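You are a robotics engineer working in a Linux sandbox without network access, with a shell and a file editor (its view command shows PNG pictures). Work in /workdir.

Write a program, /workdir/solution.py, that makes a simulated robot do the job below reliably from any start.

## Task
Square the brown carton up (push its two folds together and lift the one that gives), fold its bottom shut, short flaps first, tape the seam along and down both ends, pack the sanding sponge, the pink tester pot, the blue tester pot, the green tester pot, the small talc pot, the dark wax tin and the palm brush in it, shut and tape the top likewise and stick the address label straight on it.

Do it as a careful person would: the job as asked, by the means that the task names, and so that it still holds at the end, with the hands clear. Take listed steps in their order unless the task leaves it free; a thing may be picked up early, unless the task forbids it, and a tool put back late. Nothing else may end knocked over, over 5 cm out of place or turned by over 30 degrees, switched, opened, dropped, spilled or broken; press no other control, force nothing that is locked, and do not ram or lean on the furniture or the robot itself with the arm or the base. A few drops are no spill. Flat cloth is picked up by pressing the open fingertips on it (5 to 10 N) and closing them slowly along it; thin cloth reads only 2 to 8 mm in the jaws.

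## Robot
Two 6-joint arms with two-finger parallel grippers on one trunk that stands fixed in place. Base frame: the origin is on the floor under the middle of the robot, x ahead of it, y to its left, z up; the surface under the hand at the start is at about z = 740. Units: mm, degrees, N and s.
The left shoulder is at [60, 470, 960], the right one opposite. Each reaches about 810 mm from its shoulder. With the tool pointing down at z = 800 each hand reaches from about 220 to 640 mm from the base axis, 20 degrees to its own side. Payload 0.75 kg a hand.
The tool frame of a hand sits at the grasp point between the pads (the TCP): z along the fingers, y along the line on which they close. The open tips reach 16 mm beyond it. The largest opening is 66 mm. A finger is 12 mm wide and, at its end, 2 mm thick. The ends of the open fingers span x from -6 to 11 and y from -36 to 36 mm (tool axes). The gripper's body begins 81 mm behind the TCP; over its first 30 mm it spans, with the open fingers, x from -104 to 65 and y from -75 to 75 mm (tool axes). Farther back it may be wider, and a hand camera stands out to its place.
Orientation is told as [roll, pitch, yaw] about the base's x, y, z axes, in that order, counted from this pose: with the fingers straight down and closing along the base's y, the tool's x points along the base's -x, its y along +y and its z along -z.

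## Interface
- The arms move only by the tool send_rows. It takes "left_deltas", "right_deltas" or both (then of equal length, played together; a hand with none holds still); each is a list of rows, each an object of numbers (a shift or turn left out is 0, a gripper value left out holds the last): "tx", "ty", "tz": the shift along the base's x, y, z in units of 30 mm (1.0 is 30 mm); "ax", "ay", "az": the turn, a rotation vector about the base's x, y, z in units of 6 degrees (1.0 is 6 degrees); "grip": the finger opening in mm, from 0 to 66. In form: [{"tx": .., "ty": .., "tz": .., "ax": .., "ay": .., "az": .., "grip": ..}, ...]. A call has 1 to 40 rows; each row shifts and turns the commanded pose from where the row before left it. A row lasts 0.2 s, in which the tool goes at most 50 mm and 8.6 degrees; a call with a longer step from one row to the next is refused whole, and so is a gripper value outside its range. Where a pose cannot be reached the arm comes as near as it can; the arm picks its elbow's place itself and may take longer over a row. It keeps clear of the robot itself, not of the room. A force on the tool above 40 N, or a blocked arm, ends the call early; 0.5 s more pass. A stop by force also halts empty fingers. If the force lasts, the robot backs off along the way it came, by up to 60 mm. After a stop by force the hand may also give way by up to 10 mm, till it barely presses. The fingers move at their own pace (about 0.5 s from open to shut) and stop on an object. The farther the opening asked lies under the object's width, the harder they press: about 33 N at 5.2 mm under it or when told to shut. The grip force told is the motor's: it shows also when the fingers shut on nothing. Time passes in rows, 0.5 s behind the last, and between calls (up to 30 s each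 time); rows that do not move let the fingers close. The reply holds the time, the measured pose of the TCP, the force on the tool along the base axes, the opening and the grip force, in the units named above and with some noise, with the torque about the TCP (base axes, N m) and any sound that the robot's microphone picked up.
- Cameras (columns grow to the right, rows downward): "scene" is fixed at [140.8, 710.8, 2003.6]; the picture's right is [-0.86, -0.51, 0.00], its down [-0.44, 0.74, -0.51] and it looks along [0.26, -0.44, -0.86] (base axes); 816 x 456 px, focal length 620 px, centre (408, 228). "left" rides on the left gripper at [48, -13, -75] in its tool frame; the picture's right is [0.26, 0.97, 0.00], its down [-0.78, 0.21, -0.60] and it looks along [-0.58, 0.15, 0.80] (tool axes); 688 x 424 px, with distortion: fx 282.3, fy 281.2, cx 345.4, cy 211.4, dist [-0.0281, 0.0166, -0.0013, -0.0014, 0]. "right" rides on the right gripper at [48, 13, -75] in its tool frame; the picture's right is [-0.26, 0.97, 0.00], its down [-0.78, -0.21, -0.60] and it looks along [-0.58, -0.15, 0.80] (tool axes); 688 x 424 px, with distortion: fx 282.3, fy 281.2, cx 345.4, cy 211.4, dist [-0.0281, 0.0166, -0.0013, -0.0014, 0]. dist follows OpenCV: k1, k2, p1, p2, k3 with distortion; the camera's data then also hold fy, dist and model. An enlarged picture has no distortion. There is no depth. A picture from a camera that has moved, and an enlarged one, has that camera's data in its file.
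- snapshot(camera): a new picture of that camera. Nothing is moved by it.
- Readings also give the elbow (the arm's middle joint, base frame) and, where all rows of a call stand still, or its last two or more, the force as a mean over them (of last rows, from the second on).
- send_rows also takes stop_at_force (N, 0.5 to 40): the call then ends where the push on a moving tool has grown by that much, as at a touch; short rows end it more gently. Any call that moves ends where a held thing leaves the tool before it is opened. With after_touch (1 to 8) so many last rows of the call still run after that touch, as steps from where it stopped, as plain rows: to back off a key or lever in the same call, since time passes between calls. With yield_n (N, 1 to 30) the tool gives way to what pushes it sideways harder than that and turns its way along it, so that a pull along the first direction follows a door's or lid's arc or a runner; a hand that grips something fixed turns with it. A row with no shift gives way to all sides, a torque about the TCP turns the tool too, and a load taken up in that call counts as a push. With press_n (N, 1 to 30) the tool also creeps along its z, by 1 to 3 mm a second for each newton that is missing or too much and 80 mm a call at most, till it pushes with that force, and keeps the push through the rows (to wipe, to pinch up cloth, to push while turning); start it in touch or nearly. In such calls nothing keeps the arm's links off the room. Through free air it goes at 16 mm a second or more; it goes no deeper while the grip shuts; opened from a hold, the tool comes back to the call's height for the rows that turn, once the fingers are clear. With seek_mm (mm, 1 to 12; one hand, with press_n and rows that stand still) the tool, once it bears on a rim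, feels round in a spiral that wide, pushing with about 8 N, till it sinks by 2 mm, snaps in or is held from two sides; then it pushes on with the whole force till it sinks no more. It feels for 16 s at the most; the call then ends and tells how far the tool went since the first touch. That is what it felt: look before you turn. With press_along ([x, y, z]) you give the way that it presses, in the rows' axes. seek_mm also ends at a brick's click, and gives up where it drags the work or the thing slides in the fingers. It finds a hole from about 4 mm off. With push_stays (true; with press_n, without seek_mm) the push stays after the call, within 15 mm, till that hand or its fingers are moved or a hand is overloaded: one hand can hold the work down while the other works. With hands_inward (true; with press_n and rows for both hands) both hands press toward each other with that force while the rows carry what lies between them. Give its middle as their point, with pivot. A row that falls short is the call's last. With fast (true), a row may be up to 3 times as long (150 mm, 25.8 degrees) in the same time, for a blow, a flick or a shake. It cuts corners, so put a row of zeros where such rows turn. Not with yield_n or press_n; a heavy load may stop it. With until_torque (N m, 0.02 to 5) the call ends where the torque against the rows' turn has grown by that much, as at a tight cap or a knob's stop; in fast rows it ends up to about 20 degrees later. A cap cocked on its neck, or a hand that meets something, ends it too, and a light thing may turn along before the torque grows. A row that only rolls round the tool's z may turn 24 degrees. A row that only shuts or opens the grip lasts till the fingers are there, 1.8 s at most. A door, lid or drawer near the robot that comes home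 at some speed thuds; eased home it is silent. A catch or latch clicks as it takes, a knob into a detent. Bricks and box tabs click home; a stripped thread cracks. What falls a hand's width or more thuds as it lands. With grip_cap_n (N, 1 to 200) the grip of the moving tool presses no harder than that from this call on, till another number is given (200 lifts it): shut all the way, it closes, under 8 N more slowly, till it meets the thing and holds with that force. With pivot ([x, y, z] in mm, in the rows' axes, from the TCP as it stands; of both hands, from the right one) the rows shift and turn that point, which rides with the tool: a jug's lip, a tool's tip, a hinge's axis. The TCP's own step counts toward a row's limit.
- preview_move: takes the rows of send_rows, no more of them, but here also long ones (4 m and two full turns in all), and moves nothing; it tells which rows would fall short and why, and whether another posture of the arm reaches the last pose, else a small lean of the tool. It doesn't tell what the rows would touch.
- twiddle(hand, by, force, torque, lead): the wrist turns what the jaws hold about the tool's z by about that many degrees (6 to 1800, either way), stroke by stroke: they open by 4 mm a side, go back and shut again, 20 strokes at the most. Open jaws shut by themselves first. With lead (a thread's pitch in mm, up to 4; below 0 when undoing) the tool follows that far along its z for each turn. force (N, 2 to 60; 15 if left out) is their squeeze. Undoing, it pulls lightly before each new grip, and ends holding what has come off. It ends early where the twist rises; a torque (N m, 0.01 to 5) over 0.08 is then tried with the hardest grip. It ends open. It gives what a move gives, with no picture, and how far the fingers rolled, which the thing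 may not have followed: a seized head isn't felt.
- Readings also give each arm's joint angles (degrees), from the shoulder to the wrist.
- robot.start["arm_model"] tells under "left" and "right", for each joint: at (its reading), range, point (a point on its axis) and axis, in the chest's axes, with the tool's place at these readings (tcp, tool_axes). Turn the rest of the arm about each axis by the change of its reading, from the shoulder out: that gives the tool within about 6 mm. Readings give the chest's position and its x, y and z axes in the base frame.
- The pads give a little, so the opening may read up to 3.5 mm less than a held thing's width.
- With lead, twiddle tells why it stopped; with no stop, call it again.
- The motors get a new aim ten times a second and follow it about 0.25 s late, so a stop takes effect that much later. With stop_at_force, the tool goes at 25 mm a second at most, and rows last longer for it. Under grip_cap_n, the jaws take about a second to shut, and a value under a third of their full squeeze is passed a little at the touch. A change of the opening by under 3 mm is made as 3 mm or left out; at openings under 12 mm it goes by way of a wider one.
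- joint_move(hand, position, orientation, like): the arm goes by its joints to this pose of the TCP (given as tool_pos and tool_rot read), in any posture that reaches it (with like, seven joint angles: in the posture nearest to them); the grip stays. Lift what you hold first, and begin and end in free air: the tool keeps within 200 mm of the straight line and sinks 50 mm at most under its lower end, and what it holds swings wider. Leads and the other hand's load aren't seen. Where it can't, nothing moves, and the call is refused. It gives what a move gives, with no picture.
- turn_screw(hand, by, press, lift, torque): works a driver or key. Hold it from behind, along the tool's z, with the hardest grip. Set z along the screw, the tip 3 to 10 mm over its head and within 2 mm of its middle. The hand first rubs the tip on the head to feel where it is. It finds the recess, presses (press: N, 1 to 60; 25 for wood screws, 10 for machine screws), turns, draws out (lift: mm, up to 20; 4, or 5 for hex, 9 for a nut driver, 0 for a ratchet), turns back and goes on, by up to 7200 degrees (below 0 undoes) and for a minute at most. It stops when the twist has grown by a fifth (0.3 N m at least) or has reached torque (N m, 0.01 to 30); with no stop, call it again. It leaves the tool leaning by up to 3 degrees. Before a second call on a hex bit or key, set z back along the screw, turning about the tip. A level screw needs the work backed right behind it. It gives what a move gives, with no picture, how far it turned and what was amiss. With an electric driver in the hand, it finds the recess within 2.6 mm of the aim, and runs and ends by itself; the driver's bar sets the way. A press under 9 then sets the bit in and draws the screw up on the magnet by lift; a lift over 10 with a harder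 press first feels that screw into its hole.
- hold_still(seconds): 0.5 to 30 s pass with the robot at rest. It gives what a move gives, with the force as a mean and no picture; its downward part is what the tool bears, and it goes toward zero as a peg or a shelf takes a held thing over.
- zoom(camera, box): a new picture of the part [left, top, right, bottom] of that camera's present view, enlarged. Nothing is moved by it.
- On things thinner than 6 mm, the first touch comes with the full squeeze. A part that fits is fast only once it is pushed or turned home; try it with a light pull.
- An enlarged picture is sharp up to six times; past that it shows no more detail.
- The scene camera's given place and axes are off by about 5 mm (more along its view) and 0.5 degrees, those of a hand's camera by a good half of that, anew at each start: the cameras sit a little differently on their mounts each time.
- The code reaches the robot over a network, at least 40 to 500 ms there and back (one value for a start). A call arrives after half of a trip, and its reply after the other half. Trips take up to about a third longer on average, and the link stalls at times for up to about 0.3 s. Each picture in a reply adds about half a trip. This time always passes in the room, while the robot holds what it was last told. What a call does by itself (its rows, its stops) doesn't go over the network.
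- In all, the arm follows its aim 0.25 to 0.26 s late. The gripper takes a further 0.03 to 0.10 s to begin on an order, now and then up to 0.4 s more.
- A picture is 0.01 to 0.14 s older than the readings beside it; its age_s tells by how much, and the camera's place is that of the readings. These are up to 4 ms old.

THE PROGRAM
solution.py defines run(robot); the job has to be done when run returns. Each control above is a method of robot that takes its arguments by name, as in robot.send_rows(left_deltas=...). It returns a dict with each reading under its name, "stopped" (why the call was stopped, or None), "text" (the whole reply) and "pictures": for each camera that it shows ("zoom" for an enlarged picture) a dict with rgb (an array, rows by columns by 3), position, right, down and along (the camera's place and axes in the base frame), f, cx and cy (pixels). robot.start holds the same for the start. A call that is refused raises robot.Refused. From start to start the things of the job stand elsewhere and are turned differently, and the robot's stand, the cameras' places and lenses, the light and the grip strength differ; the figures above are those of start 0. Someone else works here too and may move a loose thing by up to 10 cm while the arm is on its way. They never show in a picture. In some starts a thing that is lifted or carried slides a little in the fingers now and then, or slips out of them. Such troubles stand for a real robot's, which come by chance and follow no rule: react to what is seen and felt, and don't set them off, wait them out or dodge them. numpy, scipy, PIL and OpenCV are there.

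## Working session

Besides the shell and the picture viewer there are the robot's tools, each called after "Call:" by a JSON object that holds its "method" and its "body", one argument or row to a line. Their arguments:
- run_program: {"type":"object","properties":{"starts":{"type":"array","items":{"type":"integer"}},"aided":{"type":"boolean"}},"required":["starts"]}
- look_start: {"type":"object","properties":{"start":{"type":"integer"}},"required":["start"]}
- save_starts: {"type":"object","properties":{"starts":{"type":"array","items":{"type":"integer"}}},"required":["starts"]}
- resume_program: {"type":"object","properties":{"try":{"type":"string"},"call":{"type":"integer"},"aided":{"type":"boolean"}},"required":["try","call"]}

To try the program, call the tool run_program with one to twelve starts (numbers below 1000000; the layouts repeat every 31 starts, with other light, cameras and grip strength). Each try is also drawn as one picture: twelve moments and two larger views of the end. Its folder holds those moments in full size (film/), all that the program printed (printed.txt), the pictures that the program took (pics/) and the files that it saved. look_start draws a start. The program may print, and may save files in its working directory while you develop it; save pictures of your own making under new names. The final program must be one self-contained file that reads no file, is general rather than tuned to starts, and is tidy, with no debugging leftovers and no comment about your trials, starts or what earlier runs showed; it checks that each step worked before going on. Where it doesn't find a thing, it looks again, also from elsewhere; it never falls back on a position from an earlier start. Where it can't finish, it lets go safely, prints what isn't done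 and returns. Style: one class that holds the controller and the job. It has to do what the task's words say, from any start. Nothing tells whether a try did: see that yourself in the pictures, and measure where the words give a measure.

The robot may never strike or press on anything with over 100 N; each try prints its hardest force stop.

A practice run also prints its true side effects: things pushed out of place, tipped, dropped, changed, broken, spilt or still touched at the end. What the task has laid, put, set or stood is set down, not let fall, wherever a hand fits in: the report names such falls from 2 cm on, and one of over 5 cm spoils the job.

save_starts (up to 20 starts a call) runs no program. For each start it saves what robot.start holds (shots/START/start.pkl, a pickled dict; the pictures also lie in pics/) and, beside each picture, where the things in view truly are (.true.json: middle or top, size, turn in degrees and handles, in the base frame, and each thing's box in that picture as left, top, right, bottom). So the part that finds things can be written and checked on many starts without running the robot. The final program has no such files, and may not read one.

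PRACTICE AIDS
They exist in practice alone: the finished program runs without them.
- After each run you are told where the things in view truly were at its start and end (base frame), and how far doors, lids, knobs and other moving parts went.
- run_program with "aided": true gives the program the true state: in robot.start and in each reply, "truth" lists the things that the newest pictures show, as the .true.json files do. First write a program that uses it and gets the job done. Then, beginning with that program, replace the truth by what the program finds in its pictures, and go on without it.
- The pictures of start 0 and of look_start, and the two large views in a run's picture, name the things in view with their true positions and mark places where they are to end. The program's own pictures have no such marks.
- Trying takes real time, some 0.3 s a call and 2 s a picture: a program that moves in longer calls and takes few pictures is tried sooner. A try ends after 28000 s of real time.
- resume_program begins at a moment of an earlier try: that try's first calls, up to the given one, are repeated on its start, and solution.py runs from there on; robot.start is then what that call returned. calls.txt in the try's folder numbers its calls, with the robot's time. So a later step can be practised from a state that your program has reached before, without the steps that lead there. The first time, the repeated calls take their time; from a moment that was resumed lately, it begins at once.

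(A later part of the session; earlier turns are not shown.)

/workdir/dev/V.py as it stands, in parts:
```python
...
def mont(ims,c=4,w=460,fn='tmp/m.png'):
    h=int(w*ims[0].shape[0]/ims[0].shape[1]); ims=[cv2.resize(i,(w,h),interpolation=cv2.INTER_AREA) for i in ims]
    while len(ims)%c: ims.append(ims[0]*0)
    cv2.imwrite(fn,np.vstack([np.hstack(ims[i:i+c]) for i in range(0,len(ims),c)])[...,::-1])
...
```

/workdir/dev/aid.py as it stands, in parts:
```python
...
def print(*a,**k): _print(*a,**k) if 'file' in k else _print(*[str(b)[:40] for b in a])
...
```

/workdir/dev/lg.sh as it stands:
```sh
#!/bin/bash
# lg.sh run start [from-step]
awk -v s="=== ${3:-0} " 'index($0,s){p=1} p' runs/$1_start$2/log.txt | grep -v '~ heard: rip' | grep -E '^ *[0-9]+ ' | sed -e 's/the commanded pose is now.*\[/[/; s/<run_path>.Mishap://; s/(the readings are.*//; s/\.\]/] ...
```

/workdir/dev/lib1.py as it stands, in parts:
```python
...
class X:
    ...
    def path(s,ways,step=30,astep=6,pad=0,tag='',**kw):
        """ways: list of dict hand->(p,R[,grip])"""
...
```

```bash
cd /workdir; for s in 3 11; do echo "#### $s"; dev/lg.sh 079 $s | grep -v ' sc 0\.[5-9].*err \[-\?[0-3] -\?[0-3]\]' | grep -v -e approach -e rough; done
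```

```text
#### 3
 0 === 0 find the things: call 0 real 0 cpu 0
 90 cal [421.7 23.4 -85.8] off [-3.1 -1.1] L [-0.7 -0.2 0.5 2.6 -0.6 1.9] R [-0.7 -0.1 0.5 1.5 0.4 2.4] 634330404315534452545
 90 tape gun [553 -322] 2 sc 0.97 err [4 0] 2.0
 90 leaflet [586 286] 0 sc 0.56
 90 sanding sponge [485 315] -6 sc 1.10 err [0 -2] -6.0
 90 palm brush [525 469] 0 sc 0.75 err [-6 -5] 
 90 === 1 square the carton up: call 37 real 100 cpu 9
 115 blue tester pot l [364 296 874] err [0 0 -1] F [2 -0 -6] gap 42.6
 115 relocate blue tester pot [363.3 295.4 784 ] [372.8 330.4 784 ] 38.87
 131 green tester pot [239 83] 0 sc 0.63 err [2 4] 
 139 green tester pot l [241 84 874] err [1 0 -1] F [1 -1 -7] gap 40.6
 139 relocate green tester pot [239.3 83.4 784 ] [396.8 486.4 784 ] 38.86
 152 --- push: call 66
 165 !! stopped stopped in row 5 (left hand): the force on the tool passed its limit at 44 N 
 167 >> trouble p26 [421 23 747] yaw -86 N+ tilt 0 th 2 
 167 !! LET GO stopped in row 5 (left hand): the force on the tool passed its limit at 44 N 
 182 find v2 [422 34] -86 sk 2 sh 0.54 | [422 34 747] yaw -86 N+ tilt 0 th 2 
 182 --- push: call 82
 199 touch l [383 242 740] err [4 2 0] F [-5 11 7] gap 0.0 r [409 -176 743] err [4 -1 3] F [-4 -11 4] gap 0.0
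 202 22 l [384 242 740] err [5 2 0] F [-7 26 3] gap 0.0 r [413 -173 774] err [8 -1 4] F [1 -24 -5] gap 0.0
 202 >> 10 p32 [425 33 763] yaw -86 N+ tilt 4 th 2 
 205 20 l [386 239 741] err [7 -1 1] F [-5 20 -0] gap 0.0 r [413 -163 807] err [8 2 9] F [2 -19 -1] gap 0.0
 213 >> 50 p33 [417 22 810] yaw -85 N+ tilt 0 th 52 
 225 >> over p34 [419 11 915] yaw -83 U- tilt 44 th 135 
 237 find v4 [417 12] -83 sk 88 sh 0.44 | [416 13 829] yaw -84 N+ tilt 0 th 87 
 237 === 2 stand it bottom up: call 105 real 267 cpu 12
 237 tilt 48 7.17
 254 pinched l [302 122 834] err [-0 -0 -1] F [-1 3 2] gap 2.3 r [330 -120 834] err [-1 1 -0] F [-2 -5 2] gap 2.6
 273 find v6 [368 21] -89 sk 89 [-8 -7 -0 0] sh 0.54 | [367 20 881] yaw -89 V- tilt 0 th 89 lb-7 rb-7
 273 === 3 crease the bottom's short flaps: call 124 real 315 cpu 13
 285 pinched l [366 145 982] err [-0 -1 -1] F [-0 -1 5] gap 2.3 r [370 -102 983] err [-1 2 -0] F [0 0 7] gap 2.6
 310 find v8 [365 20] -88 sk 87 [12 12 -0 -0] sh 0.45 | [364 19 881] yaw -88 V- tilt 0 th 86 lb12 rb12
 310 === 4 shut and tape the bottom: call 142 real 363 cpu 14
 353 tucked l [362 103 881] err [0 -8 3] F [-1 1 2] gap 39.9 r [368 -65 880] err [-0 6 2] F [-3 -1 2] gap 39.6
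 353 >> in p50 [363 19 881] yaw -88 V- tilt 0 th 88 lb148 rb150
 363 find v10 [364 20] -88 sk 88 [91 90 -3 -1] sh 0.37 | [363 19 881] yaw -88 V- tilt 0 th 88 lb90 rb92
 363 taping spot 370 -30 -30 32.56
 378 pinched l [450 67 969] err [2 -1 0] F [-5 5 0] gap 2.6 r [279 -40 984] err [-0 1 1] F [-0 -0 6] gap 2.3
 383 >> carried p56 [372 -31 881] yaw -30 V- tilt 0 th 88 lb90 rb92
 397 >> pressed p57 [372 -31 881] yaw -30 V- tilt 0 th 88 fb90 lb90 rb92
 410 >> shut p58 [371 -33 881] yaw -30 V- tilt 0 th 88 fb90 bb90 lb93 rb92
 410 shut l [336 -3 941] err [5 4 1] F [-3 10 24] gap 28.1 r [387 -102 1018] err [1 0 -1] F [0 1 -4] gap 0.0
 414 find v12 [372 -30] -31 sk 88 [90 88 46 92] sh 0.35 | [370 -34 881] yaw -30 V- tilt 0 th 88 fb90 bb90 lb93 rb92
 414 >> trouble p61 [370 -34 881] yaw -30 V- tilt 0 th 88 fb90 bb90 lb93 rb92
 414 !! LET GO the long flaps are not down ['seal', 'shut_long_flaps']
 423 find v13 [352 -18] -30 sk 88 [90 86 54 56] sh 0.50 | [352 -18 881] yaw -30 V- tilt 0 th 88 fb54 bb53 lb91 rb92
 423 taping spot 370 -30 -30 32.56
 433 !! stopped stopped in row 1 (left hand): the held thing left the tool; the commanded pose is now the measured one
 441 pinched l [353 74 949] err [3 1 4] F [-2 4 1] gap 4.0 r [371 -104 984] err [1 0 0] F [-1 -1 0] gap 0.0
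 441 >> trouble p67 [363 -28 884] yaw -27 V- tilt 2 th 88 fb53 bb9 lb90 rb92
 441 !! LET GO a hand has missed its flap ['seal', 'shut_long_flaps', 'pinch_flaps']
 446 st
 446 END real 517.71
#### 11
 0 === 0 find the things: call 0 real 0 cpu 0
 84 cal [418.7 -60.1 -82.7] off [-4 -3.1] L [2 0 0.2 -4 -0.6 3.5] R [-1.1 -0.4 0.4 1.9 1.4 0.7] 313442456545132343435
 84 label [522 -467] -6 sc 0.43 err [-4 2] -96.0
 84 leaflet [708 133] 0 sc 0.43
 84 sanding sponge [583 224] 78 sc 1.08 err [2 -2] -102.0
 84 pink tester pot [473 324] 0 sc 0.69 err [4 -1] 
 84 green tester pot [377 326] 0 sc 0.84 err [5 -0] 
 84 small talc pot [487 444] 0 sc 0.70 err [5 -1] 
 84 dark wax tin [369 416] 0 sc 0.74 err [5 -1] 
 84 palm brush [639 332] 0 sc 0.59 err [-10 -2] 
 84 === 1 square the carton up: call 36 real 95 cpu 9
 99 sanding sponge [585 224] 78 sc 0.89 err [4 -2] -102.0
 109 sanding sponge l [587 249 850] err [-3 2 -6] F [2 -0 -5] gap 36.7
 109 relocate sanding sponge [584.7 223.5 765 ] [565.2 384.5 765 ] 29.18
 137 blue tester pot l [420 234 873] err [-0 2 -2] F [2 -0 -6] gap 42.5
 137 relocate blue tester pot [420.7 231.5 784 ] [337.2 252.5 784 ] 38.38
 159 dragged l [424 110 750] err [5 -2 -9] F [2 -2 13] gap 0.0 r [426 -188 756] err [7 -1 -3] F [2 -4 8] gap 0.0
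 164 find v2 [425 -42] -90 sk 2 sh 0.56 | [424 -41 748] yaw -89 N+ tilt 0 th 2 
 164 --- push: call 74
 179 touch l [396 171 741] err [3 4 1] F [-6 12 4] gap 0.0 r [401 -250 749] err [5 -1 9] F [-6 -10 4] gap 0.0
 183 22 l [396 170 742] err [4 3 2] F [-6 27 1] gap 0.0 r [405 -248 781] err [9 -1 12] F [-1 -23 -6] gap 0.0
 183 >> 10 p31 [427 -43 763] yaw -88 N+ tilt 4 th 2 
 186 20 l [397 170 742] err [4 3 2] F [-3 23 -0] gap 0.0 r [406 -245 808] err [10 -6 10] F [0 -22 -4] gap 0.0
 188 23 l [397 168 743] err [4 1 3] F [-2 25 1] gap 0.0 r [404 -238 812] err [8 1 14] F [0 -23 2] gap 0.0
 195 >> 50 p32 [417 -57 810] yaw -87 N+ tilt 0 th 51 
 207 >> over p33 [422 -65 915] yaw -87 U- tilt 43 th 135 
 219 find v4 [420 -81] -86 sk 72 sh 0.45 | [420 -81 825] yaw -86 N+ tilt 0 th 72 
 219 >> trouble p37 [420 -81 825] yaw -86 N+ tilt 0 th 72 
 219 !! LET GO the carton has not stayed square ['square_up']
 229 find v5 [420 -80] -86 sk 72 sh 0.42 | [420 -81 825] yaw -86 N+ tilt 0 th 72 
 232 find v6 [420 -80] -86 sk 72 sh 0.45 | [420 -81 825] yaw -86 N+ tilt 0 th 72 
 232 === 2 stand it bottom up: call 110 real 269 cpu 14
 232 tilt 40 6.29
 248 pinched l [313 34 835] err [3 -0 1] F [-3 12 4] gap 2.5 r [328 -208 834] err [1 1 -0] F [-2 -5 2] gap 2.5
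 267 find v8 [389 20] -91 sk 90 [-8 -3 1 0] sh 0.51 | [386 21 881] yaw -91 V- tilt 0 th 89 lb-6 rb-7
 267 === 3 crease the bottom's short flaps: call 128 real 313 cpu 15
 279 pinched l [393 145 983] err [1 0 -0] F [2 -0 6] gap 2.5 r [388 -104 985] err [2 1 2] F [-1 -2 5] gap 2.5
 305 find v10 [382 19] -87 sk 87 [12 12 1 -0] sh 0.46 | [379 19 881] yaw -87 V- tilt 0 th 86 lb13 rb12
 305 === 4 shut and tape the bottom: call 146 real 363 cpu 16
 350 tucked l [377 104 882] err [0 -6 4] F [-1 1 2] gap 40.0 r [382 -69 877] err [-4 3 -1] F [-3 -1 0] gap 40.0
 350 >> in p56 [379 17 881] yaw -86 V- tilt 0 th 88 lb148 rb153
 361 find v12 [382 16] -86 sk 88 [93 30 -1 -1] sh 0.48 | [380 17 881] yaw -86 V- tilt 0 th 88 lb90 rb94
 361 >> trouble p60 [380 17 881] yaw -86 V- tilt 0 th 88 lb90 rb94
 361 !! LET GO a short flap has sprung up again ['seal', 'tuck_short_flaps']
 370 find v13 [382 16] -86 sk 88 [92 30 -2 -1] sh 0.48 | [380 17 881] yaw -86 V- tilt 0 th 88 lb90 rb94
 415 tucked l [375 102 879] err [-1 -6 2] F [-1 -0 2] gap 40.0 r [383 -70 878] err [-6 5 0] F [-1 -1 1] gap 40.0
 415 >> in p66 [380 17 881] yaw -86 V- tilt 0 th 88 lb148 rb154
 426 find v15 [382 17] -86 sk 89 [94 89 -1 -1] sh 0.54 | [380 17 881] yaw -86 V- tilt 0 th 88 lb92 rb94
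 426 taping spot 420 -50 -35 30.61
 442 pinched l [465 68 967] err [1 -1 -2] F [8 -5 7] gap 2.5 r [300 -49 978] err [-1 -2 -5] F [-4 -6 0] gap 2.5
 448 >> carried p72 [418 -51 882] yaw -34 V- tilt 1 th 88 lb90 rb94
 464 >> pressed p73 [386 -84 880] yaw -39 V- tilt 1 th 92 fb66 bb-8 lb90 rb104
 469 !! stopped stopped in row 4 (left hand): the held thing left the tool; the commanded pose is now the measured one
 479 >> shut p74 [365 -126 884] yaw -31 V- tilt 3 th 88 fb43 bb-19 lb90 rb94
 479 shut l [390 -20 934] err [7 4 -6] F [4 -2 28] gap 28.1 r [430 -120 1008] err [1 4 -11] F [2 2 -6] gap 0.0
 483 find v17 [368 -125] -29 sk 85 [88 90 44 91] sh 0.21 | [365 -126 883] yaw -30 V- tilt 3 th 88 fb43 bb-19 lb90 rb94
 490 find v18 [367 -128] -31 sk 90 [90 90 92 90] sh 0.26 | [366 -126 883] yaw -30 V- tilt 3 th 88 fb43 bb-19 lb90 rb94
 501 find v19 [346 -143] -45 sk 90 [90 90 79 73] sh 0.11 | [356 -127 880] yaw -32 V- tilt 2 th 88 fb43 bb-20 lb90 rb94
 501 >> trouble p84 [356 -127 880] yaw -32 V- tilt 2 th 88 fb43 bb-20 lb90 rb94
 501 !! LET GO the carton is not to be seen ['seal', 'shut_long_flaps', 'find_carton']
 510 st
 510 END real 581.01
```

```bash
cd /workdir; ls runs/079_start6 | head -50 | tr '\n' ' '; sed -n '96,103p;196,206p' runs/079_start6/calls.txt | cut -c1-400; grep -n "" runs/079_start9/calls.txt | sed -n '66,74p' | cut -c1-300
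```

```text
cal.pkl calls.txt film film.png log.txt pics printed.txt solution.py state_1.pkl state_1p.pkl state_2.pkl state_3.pkl state_4.pkl v001_approach.pkl v002_find.pkl v003_approach.pkl v004_find.pkl v005_find.pkl v006_approach.pkl v007_find.pkl v008_approach.pkl v009_find.pkl v010_approach.pkl v011_find.pkl v012_approach.pkl v013_find.pkl v014_approach.pkl v015_find.pkl v016_find.pkl v017_approach.pkl 96 220.4 s send_rows
97 220.7 s snapshot
98 221.2 s snapshot
99 223.1 s send_rows
100 224.1 s send_rows
101 225.1 s send_rows
102 226.7 s send_rows
103 228.3 s send_rows
196 454.7 s send_rows
197 456.5 s send_rows
198 461.3 s send_rows
199 462.3 s send_rows
200 462.6 s zoom
201 464.4 s send_rows
202 467.4 s send_rows
203 469.0 s send_rows
204 470.0 s send_rows
205 471.0 s send_rows
206 475.4 s send_rows
66:66 134.8 s send_rows
67:67 134.9 s snapshot
68:68 135.1 s snapshot
69:69 136.9 s send_rows
70:70 137.8 s send_rows
71:71 139.2 s send_rows
72:72 140.8 s send_rows
73:73 141.0 s zoom
74:74 142.9 s send_rows
```

```bash
cd /workdir; cat src/c_vision.py; cat dev/V.py dev/mont.py
```

```text
# ---- Seeing: things are unions of convex solids whose outline is fitted to the edges of a tint in pictures ----

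View = namedtuple("View", "rgb eye frame f centre")
Shot = namedtuple("Shot", "camera view angles")
Sight = namedtuple("Sight", "view solids tint")
Carton = namedtuple("Carton", "rim yaw skew folds")
CUBE = np.array([(x, y, z) for x in (-1, 1) for y in (-1, 1) for z in (-1, 1)], float)
RING = np.array([heading(degrees) for degrees in range(0, 360, 15)])
FINGER = np.array([(x, y, 2) for x in (-7, 7) for y in (-1, 5)] + [(x, y, z) for x, z in ((-18, -85), (20, -45)) for y in (0, 45)], float)
PLAN_STEP = 2.0


def view_of(picture):
    rgb, f, cx, cy = (picture[key] for key in ("rgb", "f", "cx", "cy"))
    if np.any(picture.get("dist", 0)):
        lens = [np.array([[f, 0, cx], [0, fy, cy], [0, 0, 1.0]]) for fy in (picture["fy"], f)]
        rgb = cv2.undistort(rgb, lens[0], np.array(picture["dist"], float), None, lens[1])
    frame = axes(np.array(picture["along"], float), np.array(picture["right"], float))
    return View(cv2.GaussianBlur(rgb.astype(np.float32), (0, 0), 0.7), np.array(picture["position"], float), frame, f, np.array([cx, cy]) - 0.5)


def project(view, points):
    local = (points - view.eye) @ view.frame
    return view.centre + view.f * local[..., :2] / np.maximum(local[..., 2:], 5.0)


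def on_plane(view, pixels, z):
    """Where the rays through pixels meet a level plane."""
    rays = np.concatenate([(pixels - view.centre) / view.f, np.ones_like(pixels[..., :1])], axis=-1) @ view.frame.T
    return view.eye + rays * (z - view.eye[2]) / np.minimum(rays[..., 2:], -1e-3)


def sample(image, pixels):
    x, y = (np.atleast_2d(pixels[..., k]).astype(np.float32) for k in (0, 1))
    return cv2.remap(image, x, y, cv2.INTER_LINEAR, borderMode=cv2.BORDER_CONSTANT).reshape(pixels.shape[:-1] + image.shape[2:])


def brownness(rgb):
    return (rgb[..., 0] - rgb[..., 2]) / (rgb.sum(axis=-1) + 40)


def cuboid(centre, *half_edges):
    return centre + CUBE @ np.array(half_edges)


def cylinder(foot, radius, height):
    return np.vstack([foot + RING * radius, foot + RING * radius + height * EZ])


def hulls(view, solids):
    """For each solid before the camera: the numbers of the corners on its outline, and their pixels."""
    found, first = [], 0
    for solid in solids:
        if ((solid - view.eye) @ view.frame[:, 2]).min() > 20:
            pixels = project(view, solid)
            order = cv2.convexHull(pixels.astype(np.float32), returnPoints=False)[:, 0]
            found.append((first + order, pixels[order]))
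        first += len(solid)
    return found


def silhouette(view, solids):
    mask = np.zeros(view.rgb.shape[:2], np.uint8)
    for _, pixels in hulls(view, solids):
        cv2.fillConvexPoly(mask, np.round(pixels * 4).astype(np.int32), 1, shift=2)
    return mask


def outline(view, solids):
    """Points on the solids' outline: two corners, the share of the way between them, and the outward normal in the picture."""
    parts = [np.zeros((0, 7))]
    for numbers, pixels in hulls(view, solids):
        ends = np.roll(pixels, -1, axis=0)
        lengths = np.linalg.norm(ends - pixels, axis=1) + 1e-6
        passed = np.concatenate([[0], np.cumsum(lengths)])
        along = np.linspace(0, passed[-1], int(np.clip(passed[-1] / 7, 40, 400)), endpoint=False)
        edge = np.searchsorted(passed, along, side="right") - 1
        normals = ((ends - pixels) / lengths[:, None])[edge] @ np.array([[0, -1.0], [1.0, 0]])
        share = (along - passed[edge]) / lengths[edge]
        parts.append(np.column_stack([numbers[edge], np.roll(numbers, -1)[edge], share, normals,
                                      pixels[edge] + (ends - pixels)[edge] * share[:, None]]))
    points = np.vstack(parts)
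    if not len(points):
        return points[:, :5]
    return points[sample(1 - silhouette(view, solids), points[:, 5:] + 2.5 * points[:, 3:5]) > 0, :5]


def outline_pixels(sight, points):
    corners, share = np.vstack(sight.solids), points[:, 2:3]
    ends = corners[points[:, :2].astype(int)]
    depths = np.maximum((ends - sight.view.eye) @ sight.view.frame[:, 2], 5.0)
    share = share * depths[:, :1] / (share * depths[:, :1] + (1 - share) * depths[:, 1:])
    return project(sight.view, ends[:, 0] * (1 - share) + ends[:, 1] * share)


def find_edges(sight, reach):
    """The outline's points near which the tint falls off outward, and how far along its normal each such edge lies."""
    view, solids, tint = sight
    points = outline(view, solids)
    if not len(points):
        return points, np.zeros(0)
    scale = view.f / norm(np.vstack(solids).mean(axis=0) - view.eye)
    span = int(max(3, reach * scale))
    steps = np.arange(-span - 3, span + 4)
    pixels, normals = outline_pixels(sight, points), points[:, 3:]
    colours = sample(view.rgb, pixels[:, None] + steps[:, None] * normals[:, None])
    tints, light = tint(colours), colours.sum(axis=-1)
    fall = (tints[:, :-6] + tints[:, 1:-5] + tints[:, 2:-4] - tints[:, 4:-2] - tints[:, 5:-1] - tints[:, 6:]) / 3
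    fair = (tints[:, :-6] > 0.11) & (light[:, 6:] > 0.4 * light[:, :-6])
    best = np.argmax(fall * fair * (1 - 0.4 * np.abs(steps[3:-3]) / span), axis=1)
    rows, best = np.arange(len(points)), np.clip(best, 1, 2 * span - 1)
    before, peak, after = (fall[rows, best + k] for k in (-1, 0, 1))
    good = fair[rows, best] & (peak > 0.07) & (peak >= np.maximum(before, after))
    out = best - span + 0.5 * (after - before) / np.maximum(2 * peak - before - after, 1e-6)
    return points[good], (np.sum(pixels * normals, axis=1) + out)[good]


def fit(stage, guess, spread, reaches=(30, 20, 12, 6, 3, 3)):
    """The values for which the sights of stage(values) fit their pictures best, and the share of each outline that then fits."""
    guess, spread = np.array(guess, float), np.array(spread, float)
    moved = np.zeros(len(guess))

    def misses(by, edges):
        return [np.sum(outline_pixels(sight, points) * points[:, 3:], axis=1) - seen
                for sight, (points, seen) in zip(stage(guess + by * spread), edges)]

    for reach in reaches:
        edges = [find_edges(sight, reach) for sight in stage(guess + moved * spread)]
        miss = np.concatenate(misses(moved, edges))
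        slopes = np.column_stack([np.concatenate(misses(moved + 0.02 * k, edges)) - miss for k in np.eye(len(guess))]) / 0.02
        change = np.zeros(len(guess))
        for width in np.geomspace(max(reach, 2), max(reach / 6, 1), 6):
            weights = 0.5 / (1 + ((miss + slopes @ change) / width) ** 2) ** 2 / max(1, width / 2) ** 2
            change = -np.linalg.solve((slopes.T * weights) @ slopes + np.eye(len(guess)), (slopes.T * weights) @ miss + moved)
        moved += change
    values = guess + moved * spread
    shares = [np.sum(np.abs(miss) < 2) / max(len(outline(sight.view, sight.solids)), 1)
              for miss, sight in zip(misses(moved, edges), stage(values))]
    return values, np.array(shares)


def carton_solids(centre, frame, skew=90.0, folds=(0.0,) * 8):
    """The carton's walls and flaps; folds are those of the short and then the long flaps, at its lower end and then its upper."""
    u, v, w = frame.T
    slant = u * cos_sin(skew)[0] + v * cos_sin(skew)[1]
    square = np.cross(slant, w)
    walls = [(side * HALF_LENGTH * u, side * square, HALF_WIDTH * slant, HALF_HEIGHT - 3.5) for side in (-1, 1)]
    walls += [(side * HALF_WIDTH * slant, side * v, HALF_LENGTH * u, HALF_HEIGHT) for side in (-1, 1)]
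    solids = [cuboid(centre + middle + 1.8 * out, along, 1.8 * out, HALF_HEIGHT * w) for middle, out, along, _ in walls]
    for end, own in ((-w, folds[:4]), (w, folds[4:])):
        for (middle, out, along, height), fold in zip(walls, own):
            c, s = cos_sin(fold)
            reach, face = (end * c - out * s) * FLAP / 2, (out * c + end * s) * 1.8
            solids.append(cuboid(centre + middle + height * end + reach + face, along - 2 * unit(along), face, reach))
    return solids


def solids_of(carton):
    rim, yaw, skew, folds = carton
    u, v = level_axes(yaw)
    if rim[2] == LYING:
        return carton_solids(rim + (4.5 + HALF_WIDTH * cos_sin(skew)[1]) * EZ, np.column_stack([u, EZ, -v]), skew)
    return carton_solids(rim - HALF_HEIGHT * EZ, about_z(yaw), skew, [0 if rim[2] == INVERTED else 90] * 4 + list(folds))


def seek(sights, evidence, height, radius, step):
    """The level shift of the solids at which they best cover what the evidence speaks for, and its score (up to 1)."""
    grid = np.arange(-radius, radius + 1, step)
    shifts = np.array([(x, y, 0.0) for x in grid for y in grid])
    total, weight = np.zeros(len(shifts)), np.full(len(shifts), 0.3)
    for view, solids, _ in sights:
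        mask = silhouette(view, solids)
        if mask.sum() < 30:
            continue
        width = 2 * int(np.clip(np.sqrt(mask.sum()) / 6, 2, 30)) + 1
        image = np.dstack([evidence(view.rgb), np.ones(mask.shape)]).astype(np.float32)
        for region, sign in ((mask, 1), (cv2.dilate(mask, np.ones((width, width), np.uint8)) - mask, -1)):
            pixels = np.argwhere(region)[:, ::-1]
            points = on_plane(view, pixels[np.random.default_rng(0).integers(len(pixels), size=200)], height) if len(pixels) else None
            if points is not None:
                seen = sample(image, project(view, points + shifts[:, None])).mean(axis=1)
                total += sign * seen[:, 0]
                weight += seen[:, 1] * (sign > 0)
    scores = total / weight
    return shifts[np.argmax(scores)], scores.max()


def looks_brown(rgb):
    return np.clip((brownness(rgb) - 0.09) / 0.07, 0, 1)


def corrected(shot, errors):
    """A shot's view from where its camera truly was; errors are the camera's shift and turn, then those of the arm's joints."""
    view = shot.view
    if shot.camera == "scene":
        return view._replace(eye=view.eye + errors[:3], frame=turn(errors[3:]) @ view.frame)
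    (tip, tool), (true_tip, true_tool) = (forward(shot.camera, shot.angles + by) for by in (0, errors[6:]))
    return view._replace(eye=true_tip + true_tool @ (tool.T @ (view.eye - tip) + errors[:3]),
                         frame=true_tool @ turn(errors[3:6]) @ tool.T @ view.frame)


def blot_fingers(view, tip, tool, gap):
    """Blacks out a hand's own fingers in its view."""
    fingers = [tip + (FINGER + [0, gap / 2, 0]) * [1, side, 1] @ tool.T for side in (-1, 1)]
    return view._replace(rgb=view.rgb * (1 - silhouette(view, fingers))[..., None])


def ground_plan(views, middle, half, z):
    """The points of a level square at a height and what the views show there, in units of the table's colour."""
    grid = np.arange(-half, half + 1, PLAN_STEP)
    points = at_height(middle, z) + grid[:, None, None] * EX + grid[:, None] * EY
    layers = [np.full(points.shape, np.nan)]
    for view in views:
        layer = sample(view.rgb, project(view, points))
        seen = cv2.erode((layer.sum(axis=-1) > 30).astype(np.uint8), np.ones((3, 3), np.uint8)) > 0
        grey = layer[seen & (np.abs(brownness(layer)) < 0.08)]
        if len(grey) > 1000:
            layers.append(np.where(seen[..., None], layer / np.median(grey, axis=0), np.nan))
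    layers = np.sort(layers, axis=0)
    count = np.isfinite(layers).sum(axis=0, keepdims=True)
    middles = [np.take_along_axis(layers, np.maximum(k, 0), axis=0)[0] for k in ((count - 1) // 2, count // 2)]
    return points, np.nan_to_num((middles[0] + middles[1]) / 2, nan=1.0).astype(np.float32)
import glob,pickle,sys,json,time
exec(''.join(open(f).read() for f in sorted(glob.glob('src/[a-l]_*.py'))))
np.set_printoptions(precision=2,suppress=True,linewidth=200)
def draw(s,reach=3,scale=1):
    im=s.view.rgb.clip(0,255).astype(np.uint8).copy(); p=outline(s.view,s.solids)
    if len(p):
        for q in outline_pixels(s,p): cv2.circle(im,tuple(int(round(a)) for a in q),1,(255,0,0),-1)
        p,seen=find_edges(s,reach)
        if len(p):
            q=outline_pixels(s,p); q=q+p[:,3:]*(seen-(q*p[:,3:]).sum(1))[:,None]
            for a in q: cv2.circle(im,tuple(int(round(b)) for b in a),1,(0,255,0),-1)
    return im
def mont(ims,c=4,w=460,fn='tmp/m.png'):
    h=int(w*ims[0].shape[0]/ims[0].shape[1]); ims=[cv2.resize(i,(w,h),interpolation=cv2.INTER_AREA) for i in ims]
    while len(ims)%c: ims.append(ims[0]*0)
    cv2.imwrite(fn,np.vstack([np.hstack(ims[i:i+c]) for i in range(0,len(ims),c)])[...,::-1])
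def truth(s):
    T={}
    for f in glob.glob(f'shots/{s}/pics/*.true.json'):
        for t in json.load(open(f))['things']: T[t['name']]=t
    return T
def flat_truth(T):
    i=T['brown carton inside']; u,v=level_axes(i['yaw']); c=np.array(i['top'])+49.5*v+85*u; return np.array([c[0],c[1],i['yaw']])
import os; os.path.exists('tmp/m.png') and os.remove('tmp/m.png')
def load(run,S):
    d=pickle.load(open(glob.glob(f'runs/{run}_start{S}/d.pkl')[0],'rb'))
    for k in('shots','more'): d[k]=[Shot(c,View(v[0].astype(np.float32),*v[1:]),a) for c,v,a in d[k]]
    d['views']=[corrected(s,d['errors'][s.camera]) for s in d['shots']+d['more']]
    return d
def blotted(d):
    return [v if s.camera=='scene' else corrected(s._replace(view=blot_fingers(s.view,*forward(s.camera,s.angles),66)),d['errors'][s.camera]) for s,v in zip(d['shots']+d['more'],d['views'])]
import sys
from PIL import Image, ImageDraw
def mont(files,out,cols=2,w=None):
    ims=[Image.open(f).convert('RGB') for f in files]
    if w: ims=[i.resize((w,int(i.height*w/i.width)),Image.LANCZOS) for i in ims]
    W=max(i.width for i in ims); H=max(i.height for i in ims)
    rows=(len(ims)+cols-1)//cols
    M=Image.new('RGB',(W*cols,H*rows))
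    d=ImageDraw.Draw(M)
    for k,i in enumerate(ims):
        M.paste(i,((k%cols)*W,(k//cols)*H)); 
        d.rectangle([(k%cols)*W,(k//cols)*H,(k%cols)*W+100,(k//cols)*H+12],fill=(0,0,0))
        d.text(((k%cols)*W+2,(k//cols)*H),files[k].split('/')[-1],fill=(255,255,0))
    M.save(out)
if __name__=='__main__':
    a=sys.argv[1:]; cols=2; w=None
    while a[0].startswith('-'):
        if a[0]=='-c': cols=int(a[1])
        if a[0]=='-w': w=int(a[1])
        a=a[2:]
    mont(a,'/workdir/tmp/m.png',cols,w)
```

```bash
cd /workdir; cat src/d_find.py
```

```text
def ramp(values, low, high):
    return np.clip((values - low) / (high - low), 0, 1)


def hued(plan, hue, strength):
    """How well each point of a plan has a hue (0 is reddish, 110 green, -130 blue) of at least some strength."""
    red, green, blue = np.moveaxis(plan / (plan.mean(axis=-1, keepdims=True) + 1e-3), -1, 0)
    a, b = red - green, (red + green) / 2 - blue
    return ramp(np.hypot(a, b), strength / 2, strength) * ramp(np.abs(wrap(np.degrees(np.arctan2(b, a)) - hue)), 22, 10)


def lightness(plan):
    """A plan's brightness, with broad shadows taken out."""
    light = plan.mean(axis=-1)
    return light / np.clip(cv2.medianBlur((light * 100).clip(0, 255).astype(np.uint8), 61) / 100, 0.5, 1).astype(np.float32)


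def whiteness(plan):
    return ramp(lightness(plan), 1.2, 1.5) * ramp(np.ptp(plan, axis=-1) / (plan.mean(axis=-1) + 1e-3), 0.3, 0.2)


def cover(image, extent, shape, yaw=0.0):
    """The mean of a plan's image over shape(along, across), laid at each of its points."""
    grid = np.arange(-extent, extent + 1, PLAN_STEP)
    c, s = cos_sin(yaw)
    kernel = shape(grid[:, None] * c + grid * s, grid * c - grid[:, None] * s).astype(np.float32)
    return cv2.filter2D(image.astype(np.float32), -1, kernel / kernel.sum(), borderType=cv2.BORDER_REPLICATE)


def disc(image, inner, outer):
    return cover(image, 60, lambda a, b: (np.hypot(a, b) >= inner) & (np.hypot(a, b) < outer))


def border(image, length, width, inner, outer, yaw):
    """The mean over a band that runs round a rectangle, from inner to outer beyond its edge."""
    def band(a, b):
        beyond = np.maximum(np.abs(a) - length / 2, np.abs(b) - width / 2)
        return (beyond >= inner) & (beyond < outer)

    return cover(image, 2 * int(np.hypot(length, width) / 4 + outer + 2), band, yaw)


Found = namedtuple("Found", "place yaw score")


def best_of(points, score, yaws=(0.0,)):
    """The point of a plan and the yaw at which score(yaw) is highest."""
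    maps = [score(yaw) for yaw in yaws]
    k = np.argmax([image.max() for image in maps])
    return Found(points[np.unravel_index(np.argmax(maps[k]), maps[k].shape)], float(yaws[k]), float(maps[k].max()))


def spot_good(name, views, middle, half, allowed):
    """One of the goods, by its top; allowed(points) tells where it can be."""
    good = GOODS[name]
    points, plan = ground_plan(views, middle, half, TABLE + good.height)
    white, free = whiteness(plan), allowed(points)
    if good.hue is None:
        bluish = np.clip((plan[..., 2] - plan[..., 0]) / (plan.mean(axis=-1) + 1e-3), -0.04, 0.08) * 4
        plain = free * ramp(disc(ramp(np.ptp(plan, axis=-1) / (plan.mean(axis=-1) + 1e-3), 0.15, 0.3), 0, 24), 0.3, 0.1)

        def sponge(yaw):
            ends, sides = (cover(bluish, 54, lambda a, b: (np.abs(np.abs(a) - 35) < 8) & (np.abs(b) < 22), yaw + k) for k in (0, 90))
            return plain * (border(white, 50, 50, -10, 0, yaw) - border(white, 50, 50, 0, 10, yaw) + ends - sides)

        return best_of(points, sponge, np.arange(-90, 90, 6))
    own, radius = hued(plan, good.hue, good.strength), good.width / 2
    if good.banded:
        top, needs = np.maximum(own, white), ramp(disc(own, 0, radius), 0, 0.25) * ramp(disc(white, 0, radius), -0.05, 0.15)
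    else:
        top, needs = own, ramp(disc(white, 0, radius), 0.25, 0.1)
    return best_of(points, lambda _: free * needs * (disc(top, 0, radius) - disc(top, radius, radius + 9)))


def discs(name, found):
    """Middles and radii of discs that cover one of the goods."""
    if GOODS[name].hue is None:
        return [(found.place + side * 22 * heading(found.yaw), 32.0) for side in (-1, 1)]
    return [(found.place, GOODS[name].width / 2)]


def spot_label(views, middle, half):
    points, plan = ground_plan(views, middle, half, LABEL_HEIGHT)
    light = np.log(plan.min(axis=-1) + 0.2)
    return best_of(points, lambda yaw: border(light, 114, 76, -6, 0, yaw) - border(light, 114, 76, 0, 6, yaw), np.arange(-30, 31, 1.5))


def spot_leaflet(views, middle, half):
    """The middle of the leaflet's lower edge."""
    points, plan = ground_plan(views, middle, half + 260, TABLE)
    white = whiteness(plan)

    def foot(yaw):
        on = cover(white, 260, lambda a, b: (a > 0) & (a < 20) & (np.abs(b) < 210), yaw)
        return on - cover(white, 260, lambda a, b: (np.abs(a) < 20) & (np.abs(b) < 250) & ((a < 0) | (np.abs(b) > 210)), yaw)

    return best_of(points, lambda yaw: foot(yaw) * (np.abs(points - middle)[..., :2].max(axis=-1) < half), np.arange(-12, 13, 2))


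def gun_solids(roller, frame):
    """The gun's roll and handle."""
    return [roller + solid @ frame.T for solid in (cylinder(GUN_ROLL - 25 * EZ, 53.6, 50.0), cuboid(GUN_HANDLE, 64 * EX, 9.2 * EY, 16 * EZ))]


def spot_gun(views, middle, half):
    """The gun's roller as it lies, by the red of its hub and handle."""
    points, plan = ground_plan(views, middle, half, ROLLER_HEIGHT + 25)
    red = hued(plan, 25, 0.3)
    ahead, aside = (GUN_HANDLE - GUN_ROLL)[:2]
    hub = disc(red, 0, 36) - disc(red, 42, 54)
    place, yaw, score = best_of(points, lambda yaw: (hub + cover(red, 200, lambda a, b: (np.abs(a - ahead) < 60) & (np.abs(b - aside) < 12), yaw)) / 2,
                                np.arange(-30, 31, 3))
    return fit_gun(views, place, yaw)._replace(score=score)


def fit_gun(views, roll, yaw):
    def roller(p):
        return at_height(p, ROLLER_HEIGHT) - about_z(p[2]) @ GUN_ROLL

    def stage(p):
        return [Sight(view, gun_solids(roller(p), about_z(p[2])), brownness) for view in views]

    values, shares = max((fit(stage, [*roll[:2], yaw + by], [8, 8, 5], (14, 10, 6, 3, 3)) for by in (-8, 0, 8)), key=lambda pair: pair[1].sum())
    return Found(roller(values), values[2], shares.max())


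def seek_carton(views, guess, radius, turns=(0,)):
    """The carton, shifted and turned to where it best covers what is brown."""
    height = guess.rim[2] + (HALF_WIDTH * cos_sin(guess.skew)[1] if guess.rim[2] == LYING else 0)
    turned = [guess._replace(yaw=guess.yaw + by) for by in turns]
    sought = [seek([Sight(view, solids_of(carton), None) for view in views], looks_brown, height, radius, radius / 12) for carton in turned]
    best = np.argmax([score for _, score in sought])
    return turned[best]._replace(rim=guess.rim + sought[best][0])


def fit_carton(views, guess):
    """The carton as it best fits the views, and the share of its outline that fits."""
    def carton(p):
        return Carton(at_height(p, guess.rim[2]), p[2], p[3], p[4:])

    lying = guess.rim[2] == LYING
    spread = [15, 15, 6, 3 if not lying else 10 if guess.skew > 10 else 0.5] + [0 if lying else 12] * 4
    values, shares = fit(lambda p: [Sight(view, solids_of(carton(p)), brownness) for view in views],
                         [*guess.rim[:2], guess.yaw, guess.skew, *guess.folds], spread, (40, 30, 20, 12, 6, 3, 3))
    return carton(values), float(np.mean(np.sort(shares)[len(shares) // 3:]))
```

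```bash
cd /workdir; ls runs/079_start9/pics | sed -n '105,120p' | tr '\n' ' '; ls runs/079_start9/film; python3 dev/mont.py -c 3 -w 600 $(ls runs/079_start9/pics/*.png | sed -n '56,57p;64p') $(ls runs/079_start11/pics/*.png | sed -n '72,74p')
```

```text
178_zoom.json 178_zoom.png 181_left.json 181_left.png 182_right.json 182_right.png 183_zoom.json 183_zoom.png 186_left.json 186_left.png 187_right.json 187_right.png 192_zoom.json 192_zoom.png 200_zoom.json 200_zoom.png 00_0s.png
01_22s.png
02_55s.png
03_88s.png
04_106s.png
05_135s.png
06_160s.png
07_204s.png
08_239s.png
09_282s.png
10_362s.png
11_405s.png
```

View /workdir/tmp/m.png

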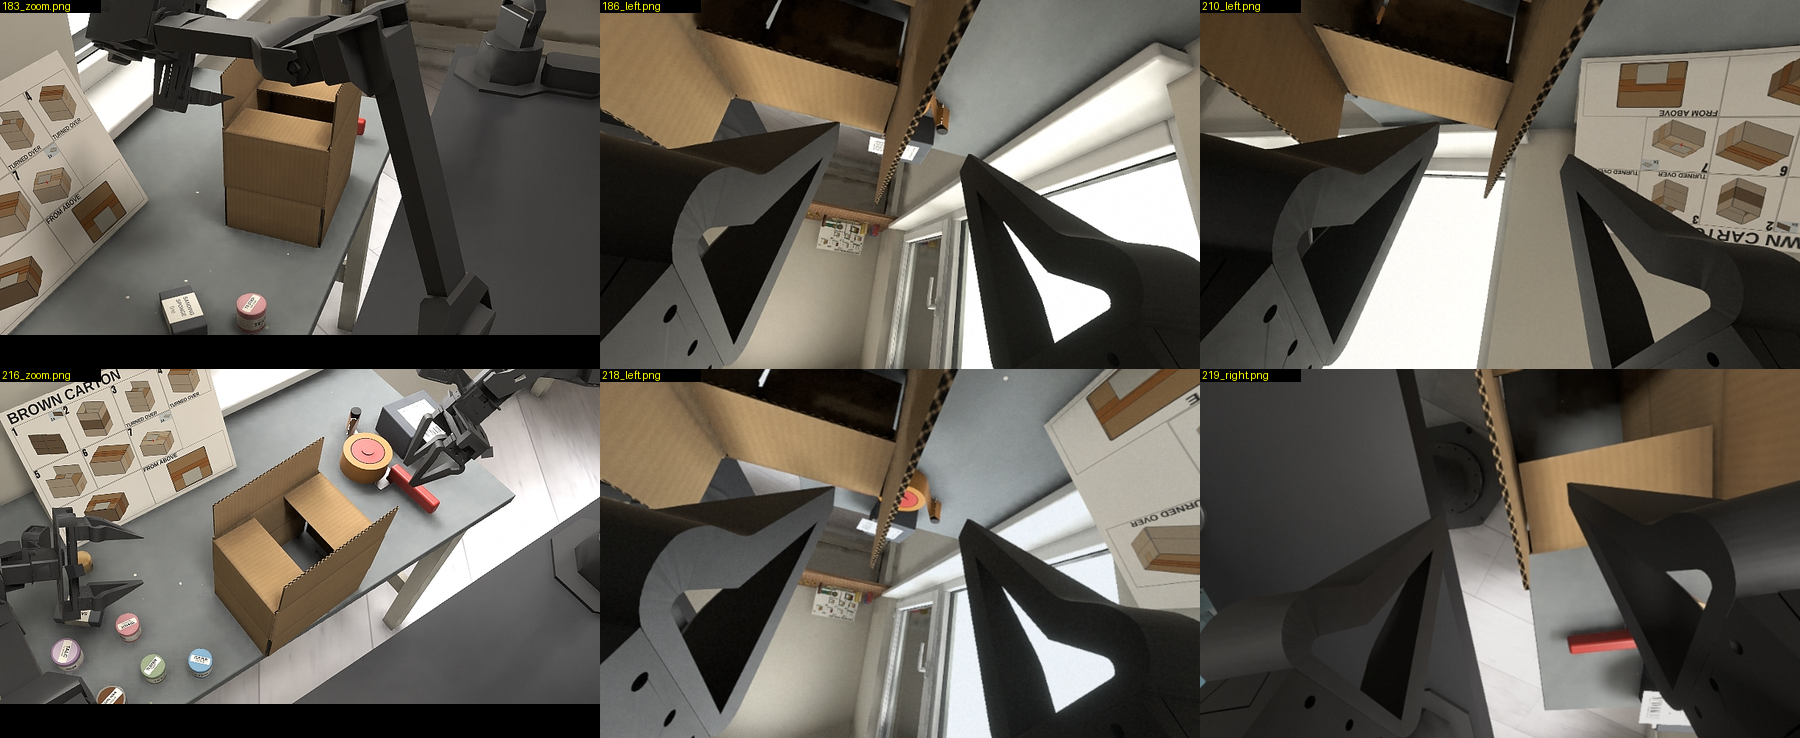

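```bash
cd /workdir; cat > dev/at.py <<'E'
"""at.py [-c n] [-w px] run_start:time[,time..] ... : montage of the zoom (or :l/:r) pictures nearest to the times"""
import sys,os; sys.path.insert(0,'dev'); from mont import mont
a=sys.argv[1:]; c=3; w=600
while a[0][0]=='-':
    if a[0]=='-c': c=int(a[1])
    else: w=int(a[1])
    a=a[2:]
F=[]
for k in a:
    r,ts,*cam=k.split(':'); d='runs/'+r.replace('_','_start'); cam={'l':'left','r':'right'}.get(''.join(cam),'zoom')
    L=[(float(l.split()[1]),f'{d}/pics/{int(l.split()[0]):03d}_{cam}.png') for l in open(d+'/calls.txt') if l[0].isdigit()]; L=[x for x in L if os.path.exists(x[1])]
    for t in ts.split(','): x=min(L,key=lambda x:abs(x[0]-float(t))); F.append(x[1]); print(x[0],end=' ')
mont(F,'tmp/m.png',c,w)
E
python3 dev/at.py 079_9:336,348,384 079_11:448,464,479; grep -A12 ' 336\.' runs/079_start9/calls.txt | tr '\n' ';'
```

```text
351.0 351.0 388.5 449.9 468.6 485.7 160 336.0 s zoom;161 337.6 s send_rows;162 340.4 s send_rows;163 341.9 s send_rows;164 342.7 s send_rows;165 343.6 s send_rows;166 347.7 s send_rows;167 347.8 s zoom;168 349.4 s send_rows;169 351.0 s send_rows;170 352.2 s send_rows;171 355.5 s send_rows;172 355.6 s snapshot;
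```

View /workdir/tmp/m.png

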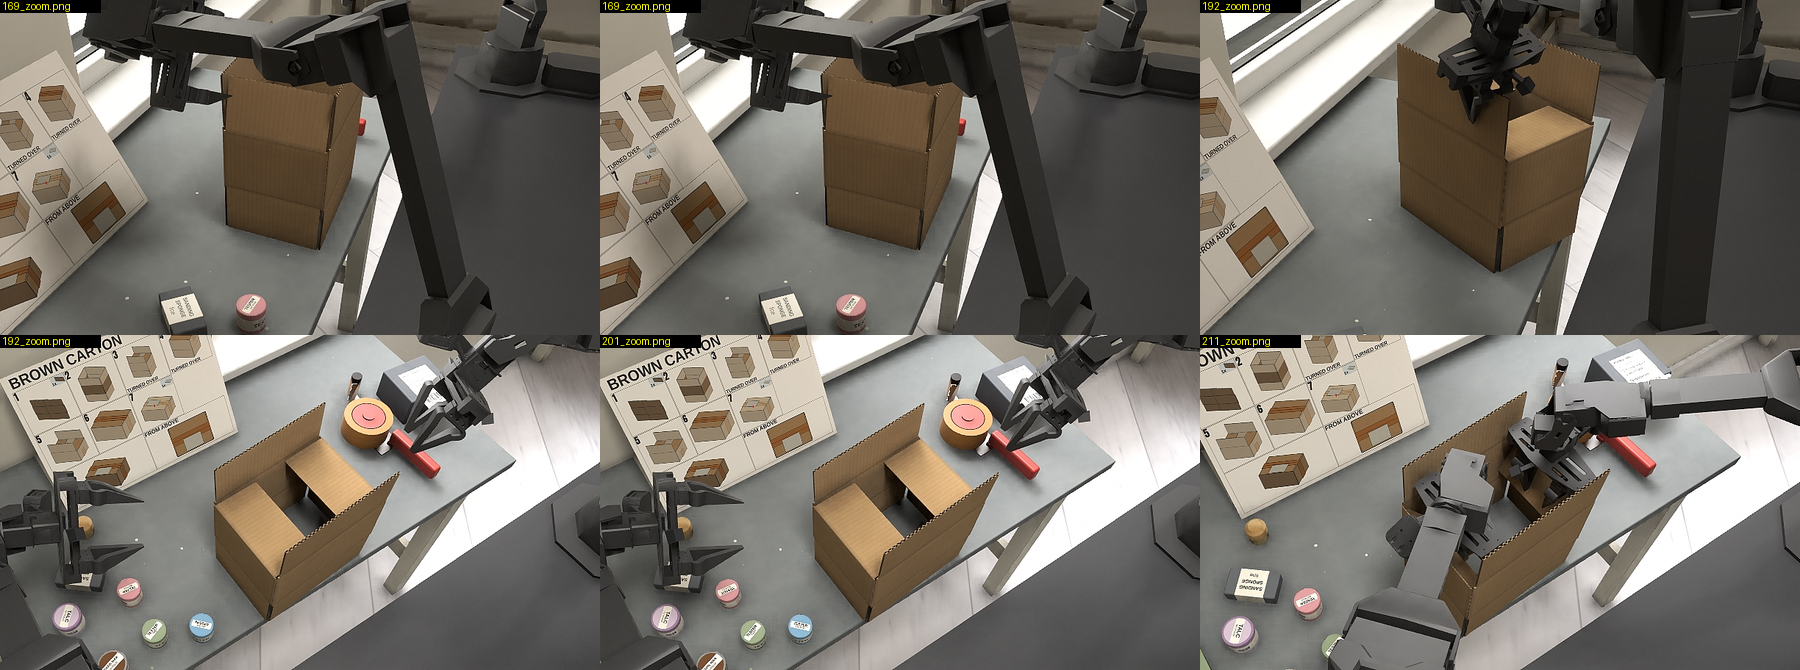

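```bash
cd /workdir; cat > dev/at.py <<'E'
"""at.py [-c n] [-w px] run_start:p[,p..] ... : montage of the pictures with these log numbers"""
import sys,os,glob; sys.path.insert(0,'dev'); from mont import mont
a=sys.argv[1:]; c=3; w=600
while a[0][0]=='-':
    if a[0]=='-c': c=int(a[1])
    else: w=int(a[1])
    a=a[2:]
F=[]
for k in a:
    r,ts=k.split(':'); L=[f for f in sorted(glob.glob('runs/'+r.replace('_','_start')+'/pics/*.png')) if '/000_' not in f]
    F+=[L[int(t)-1] for t in ts.split(',')]
mont(F,'tmp/m.png',c,w)
E
python3 dev/at.py 079_9:56,57,64 079_11:72,73,74
```

```text
(no output)
```

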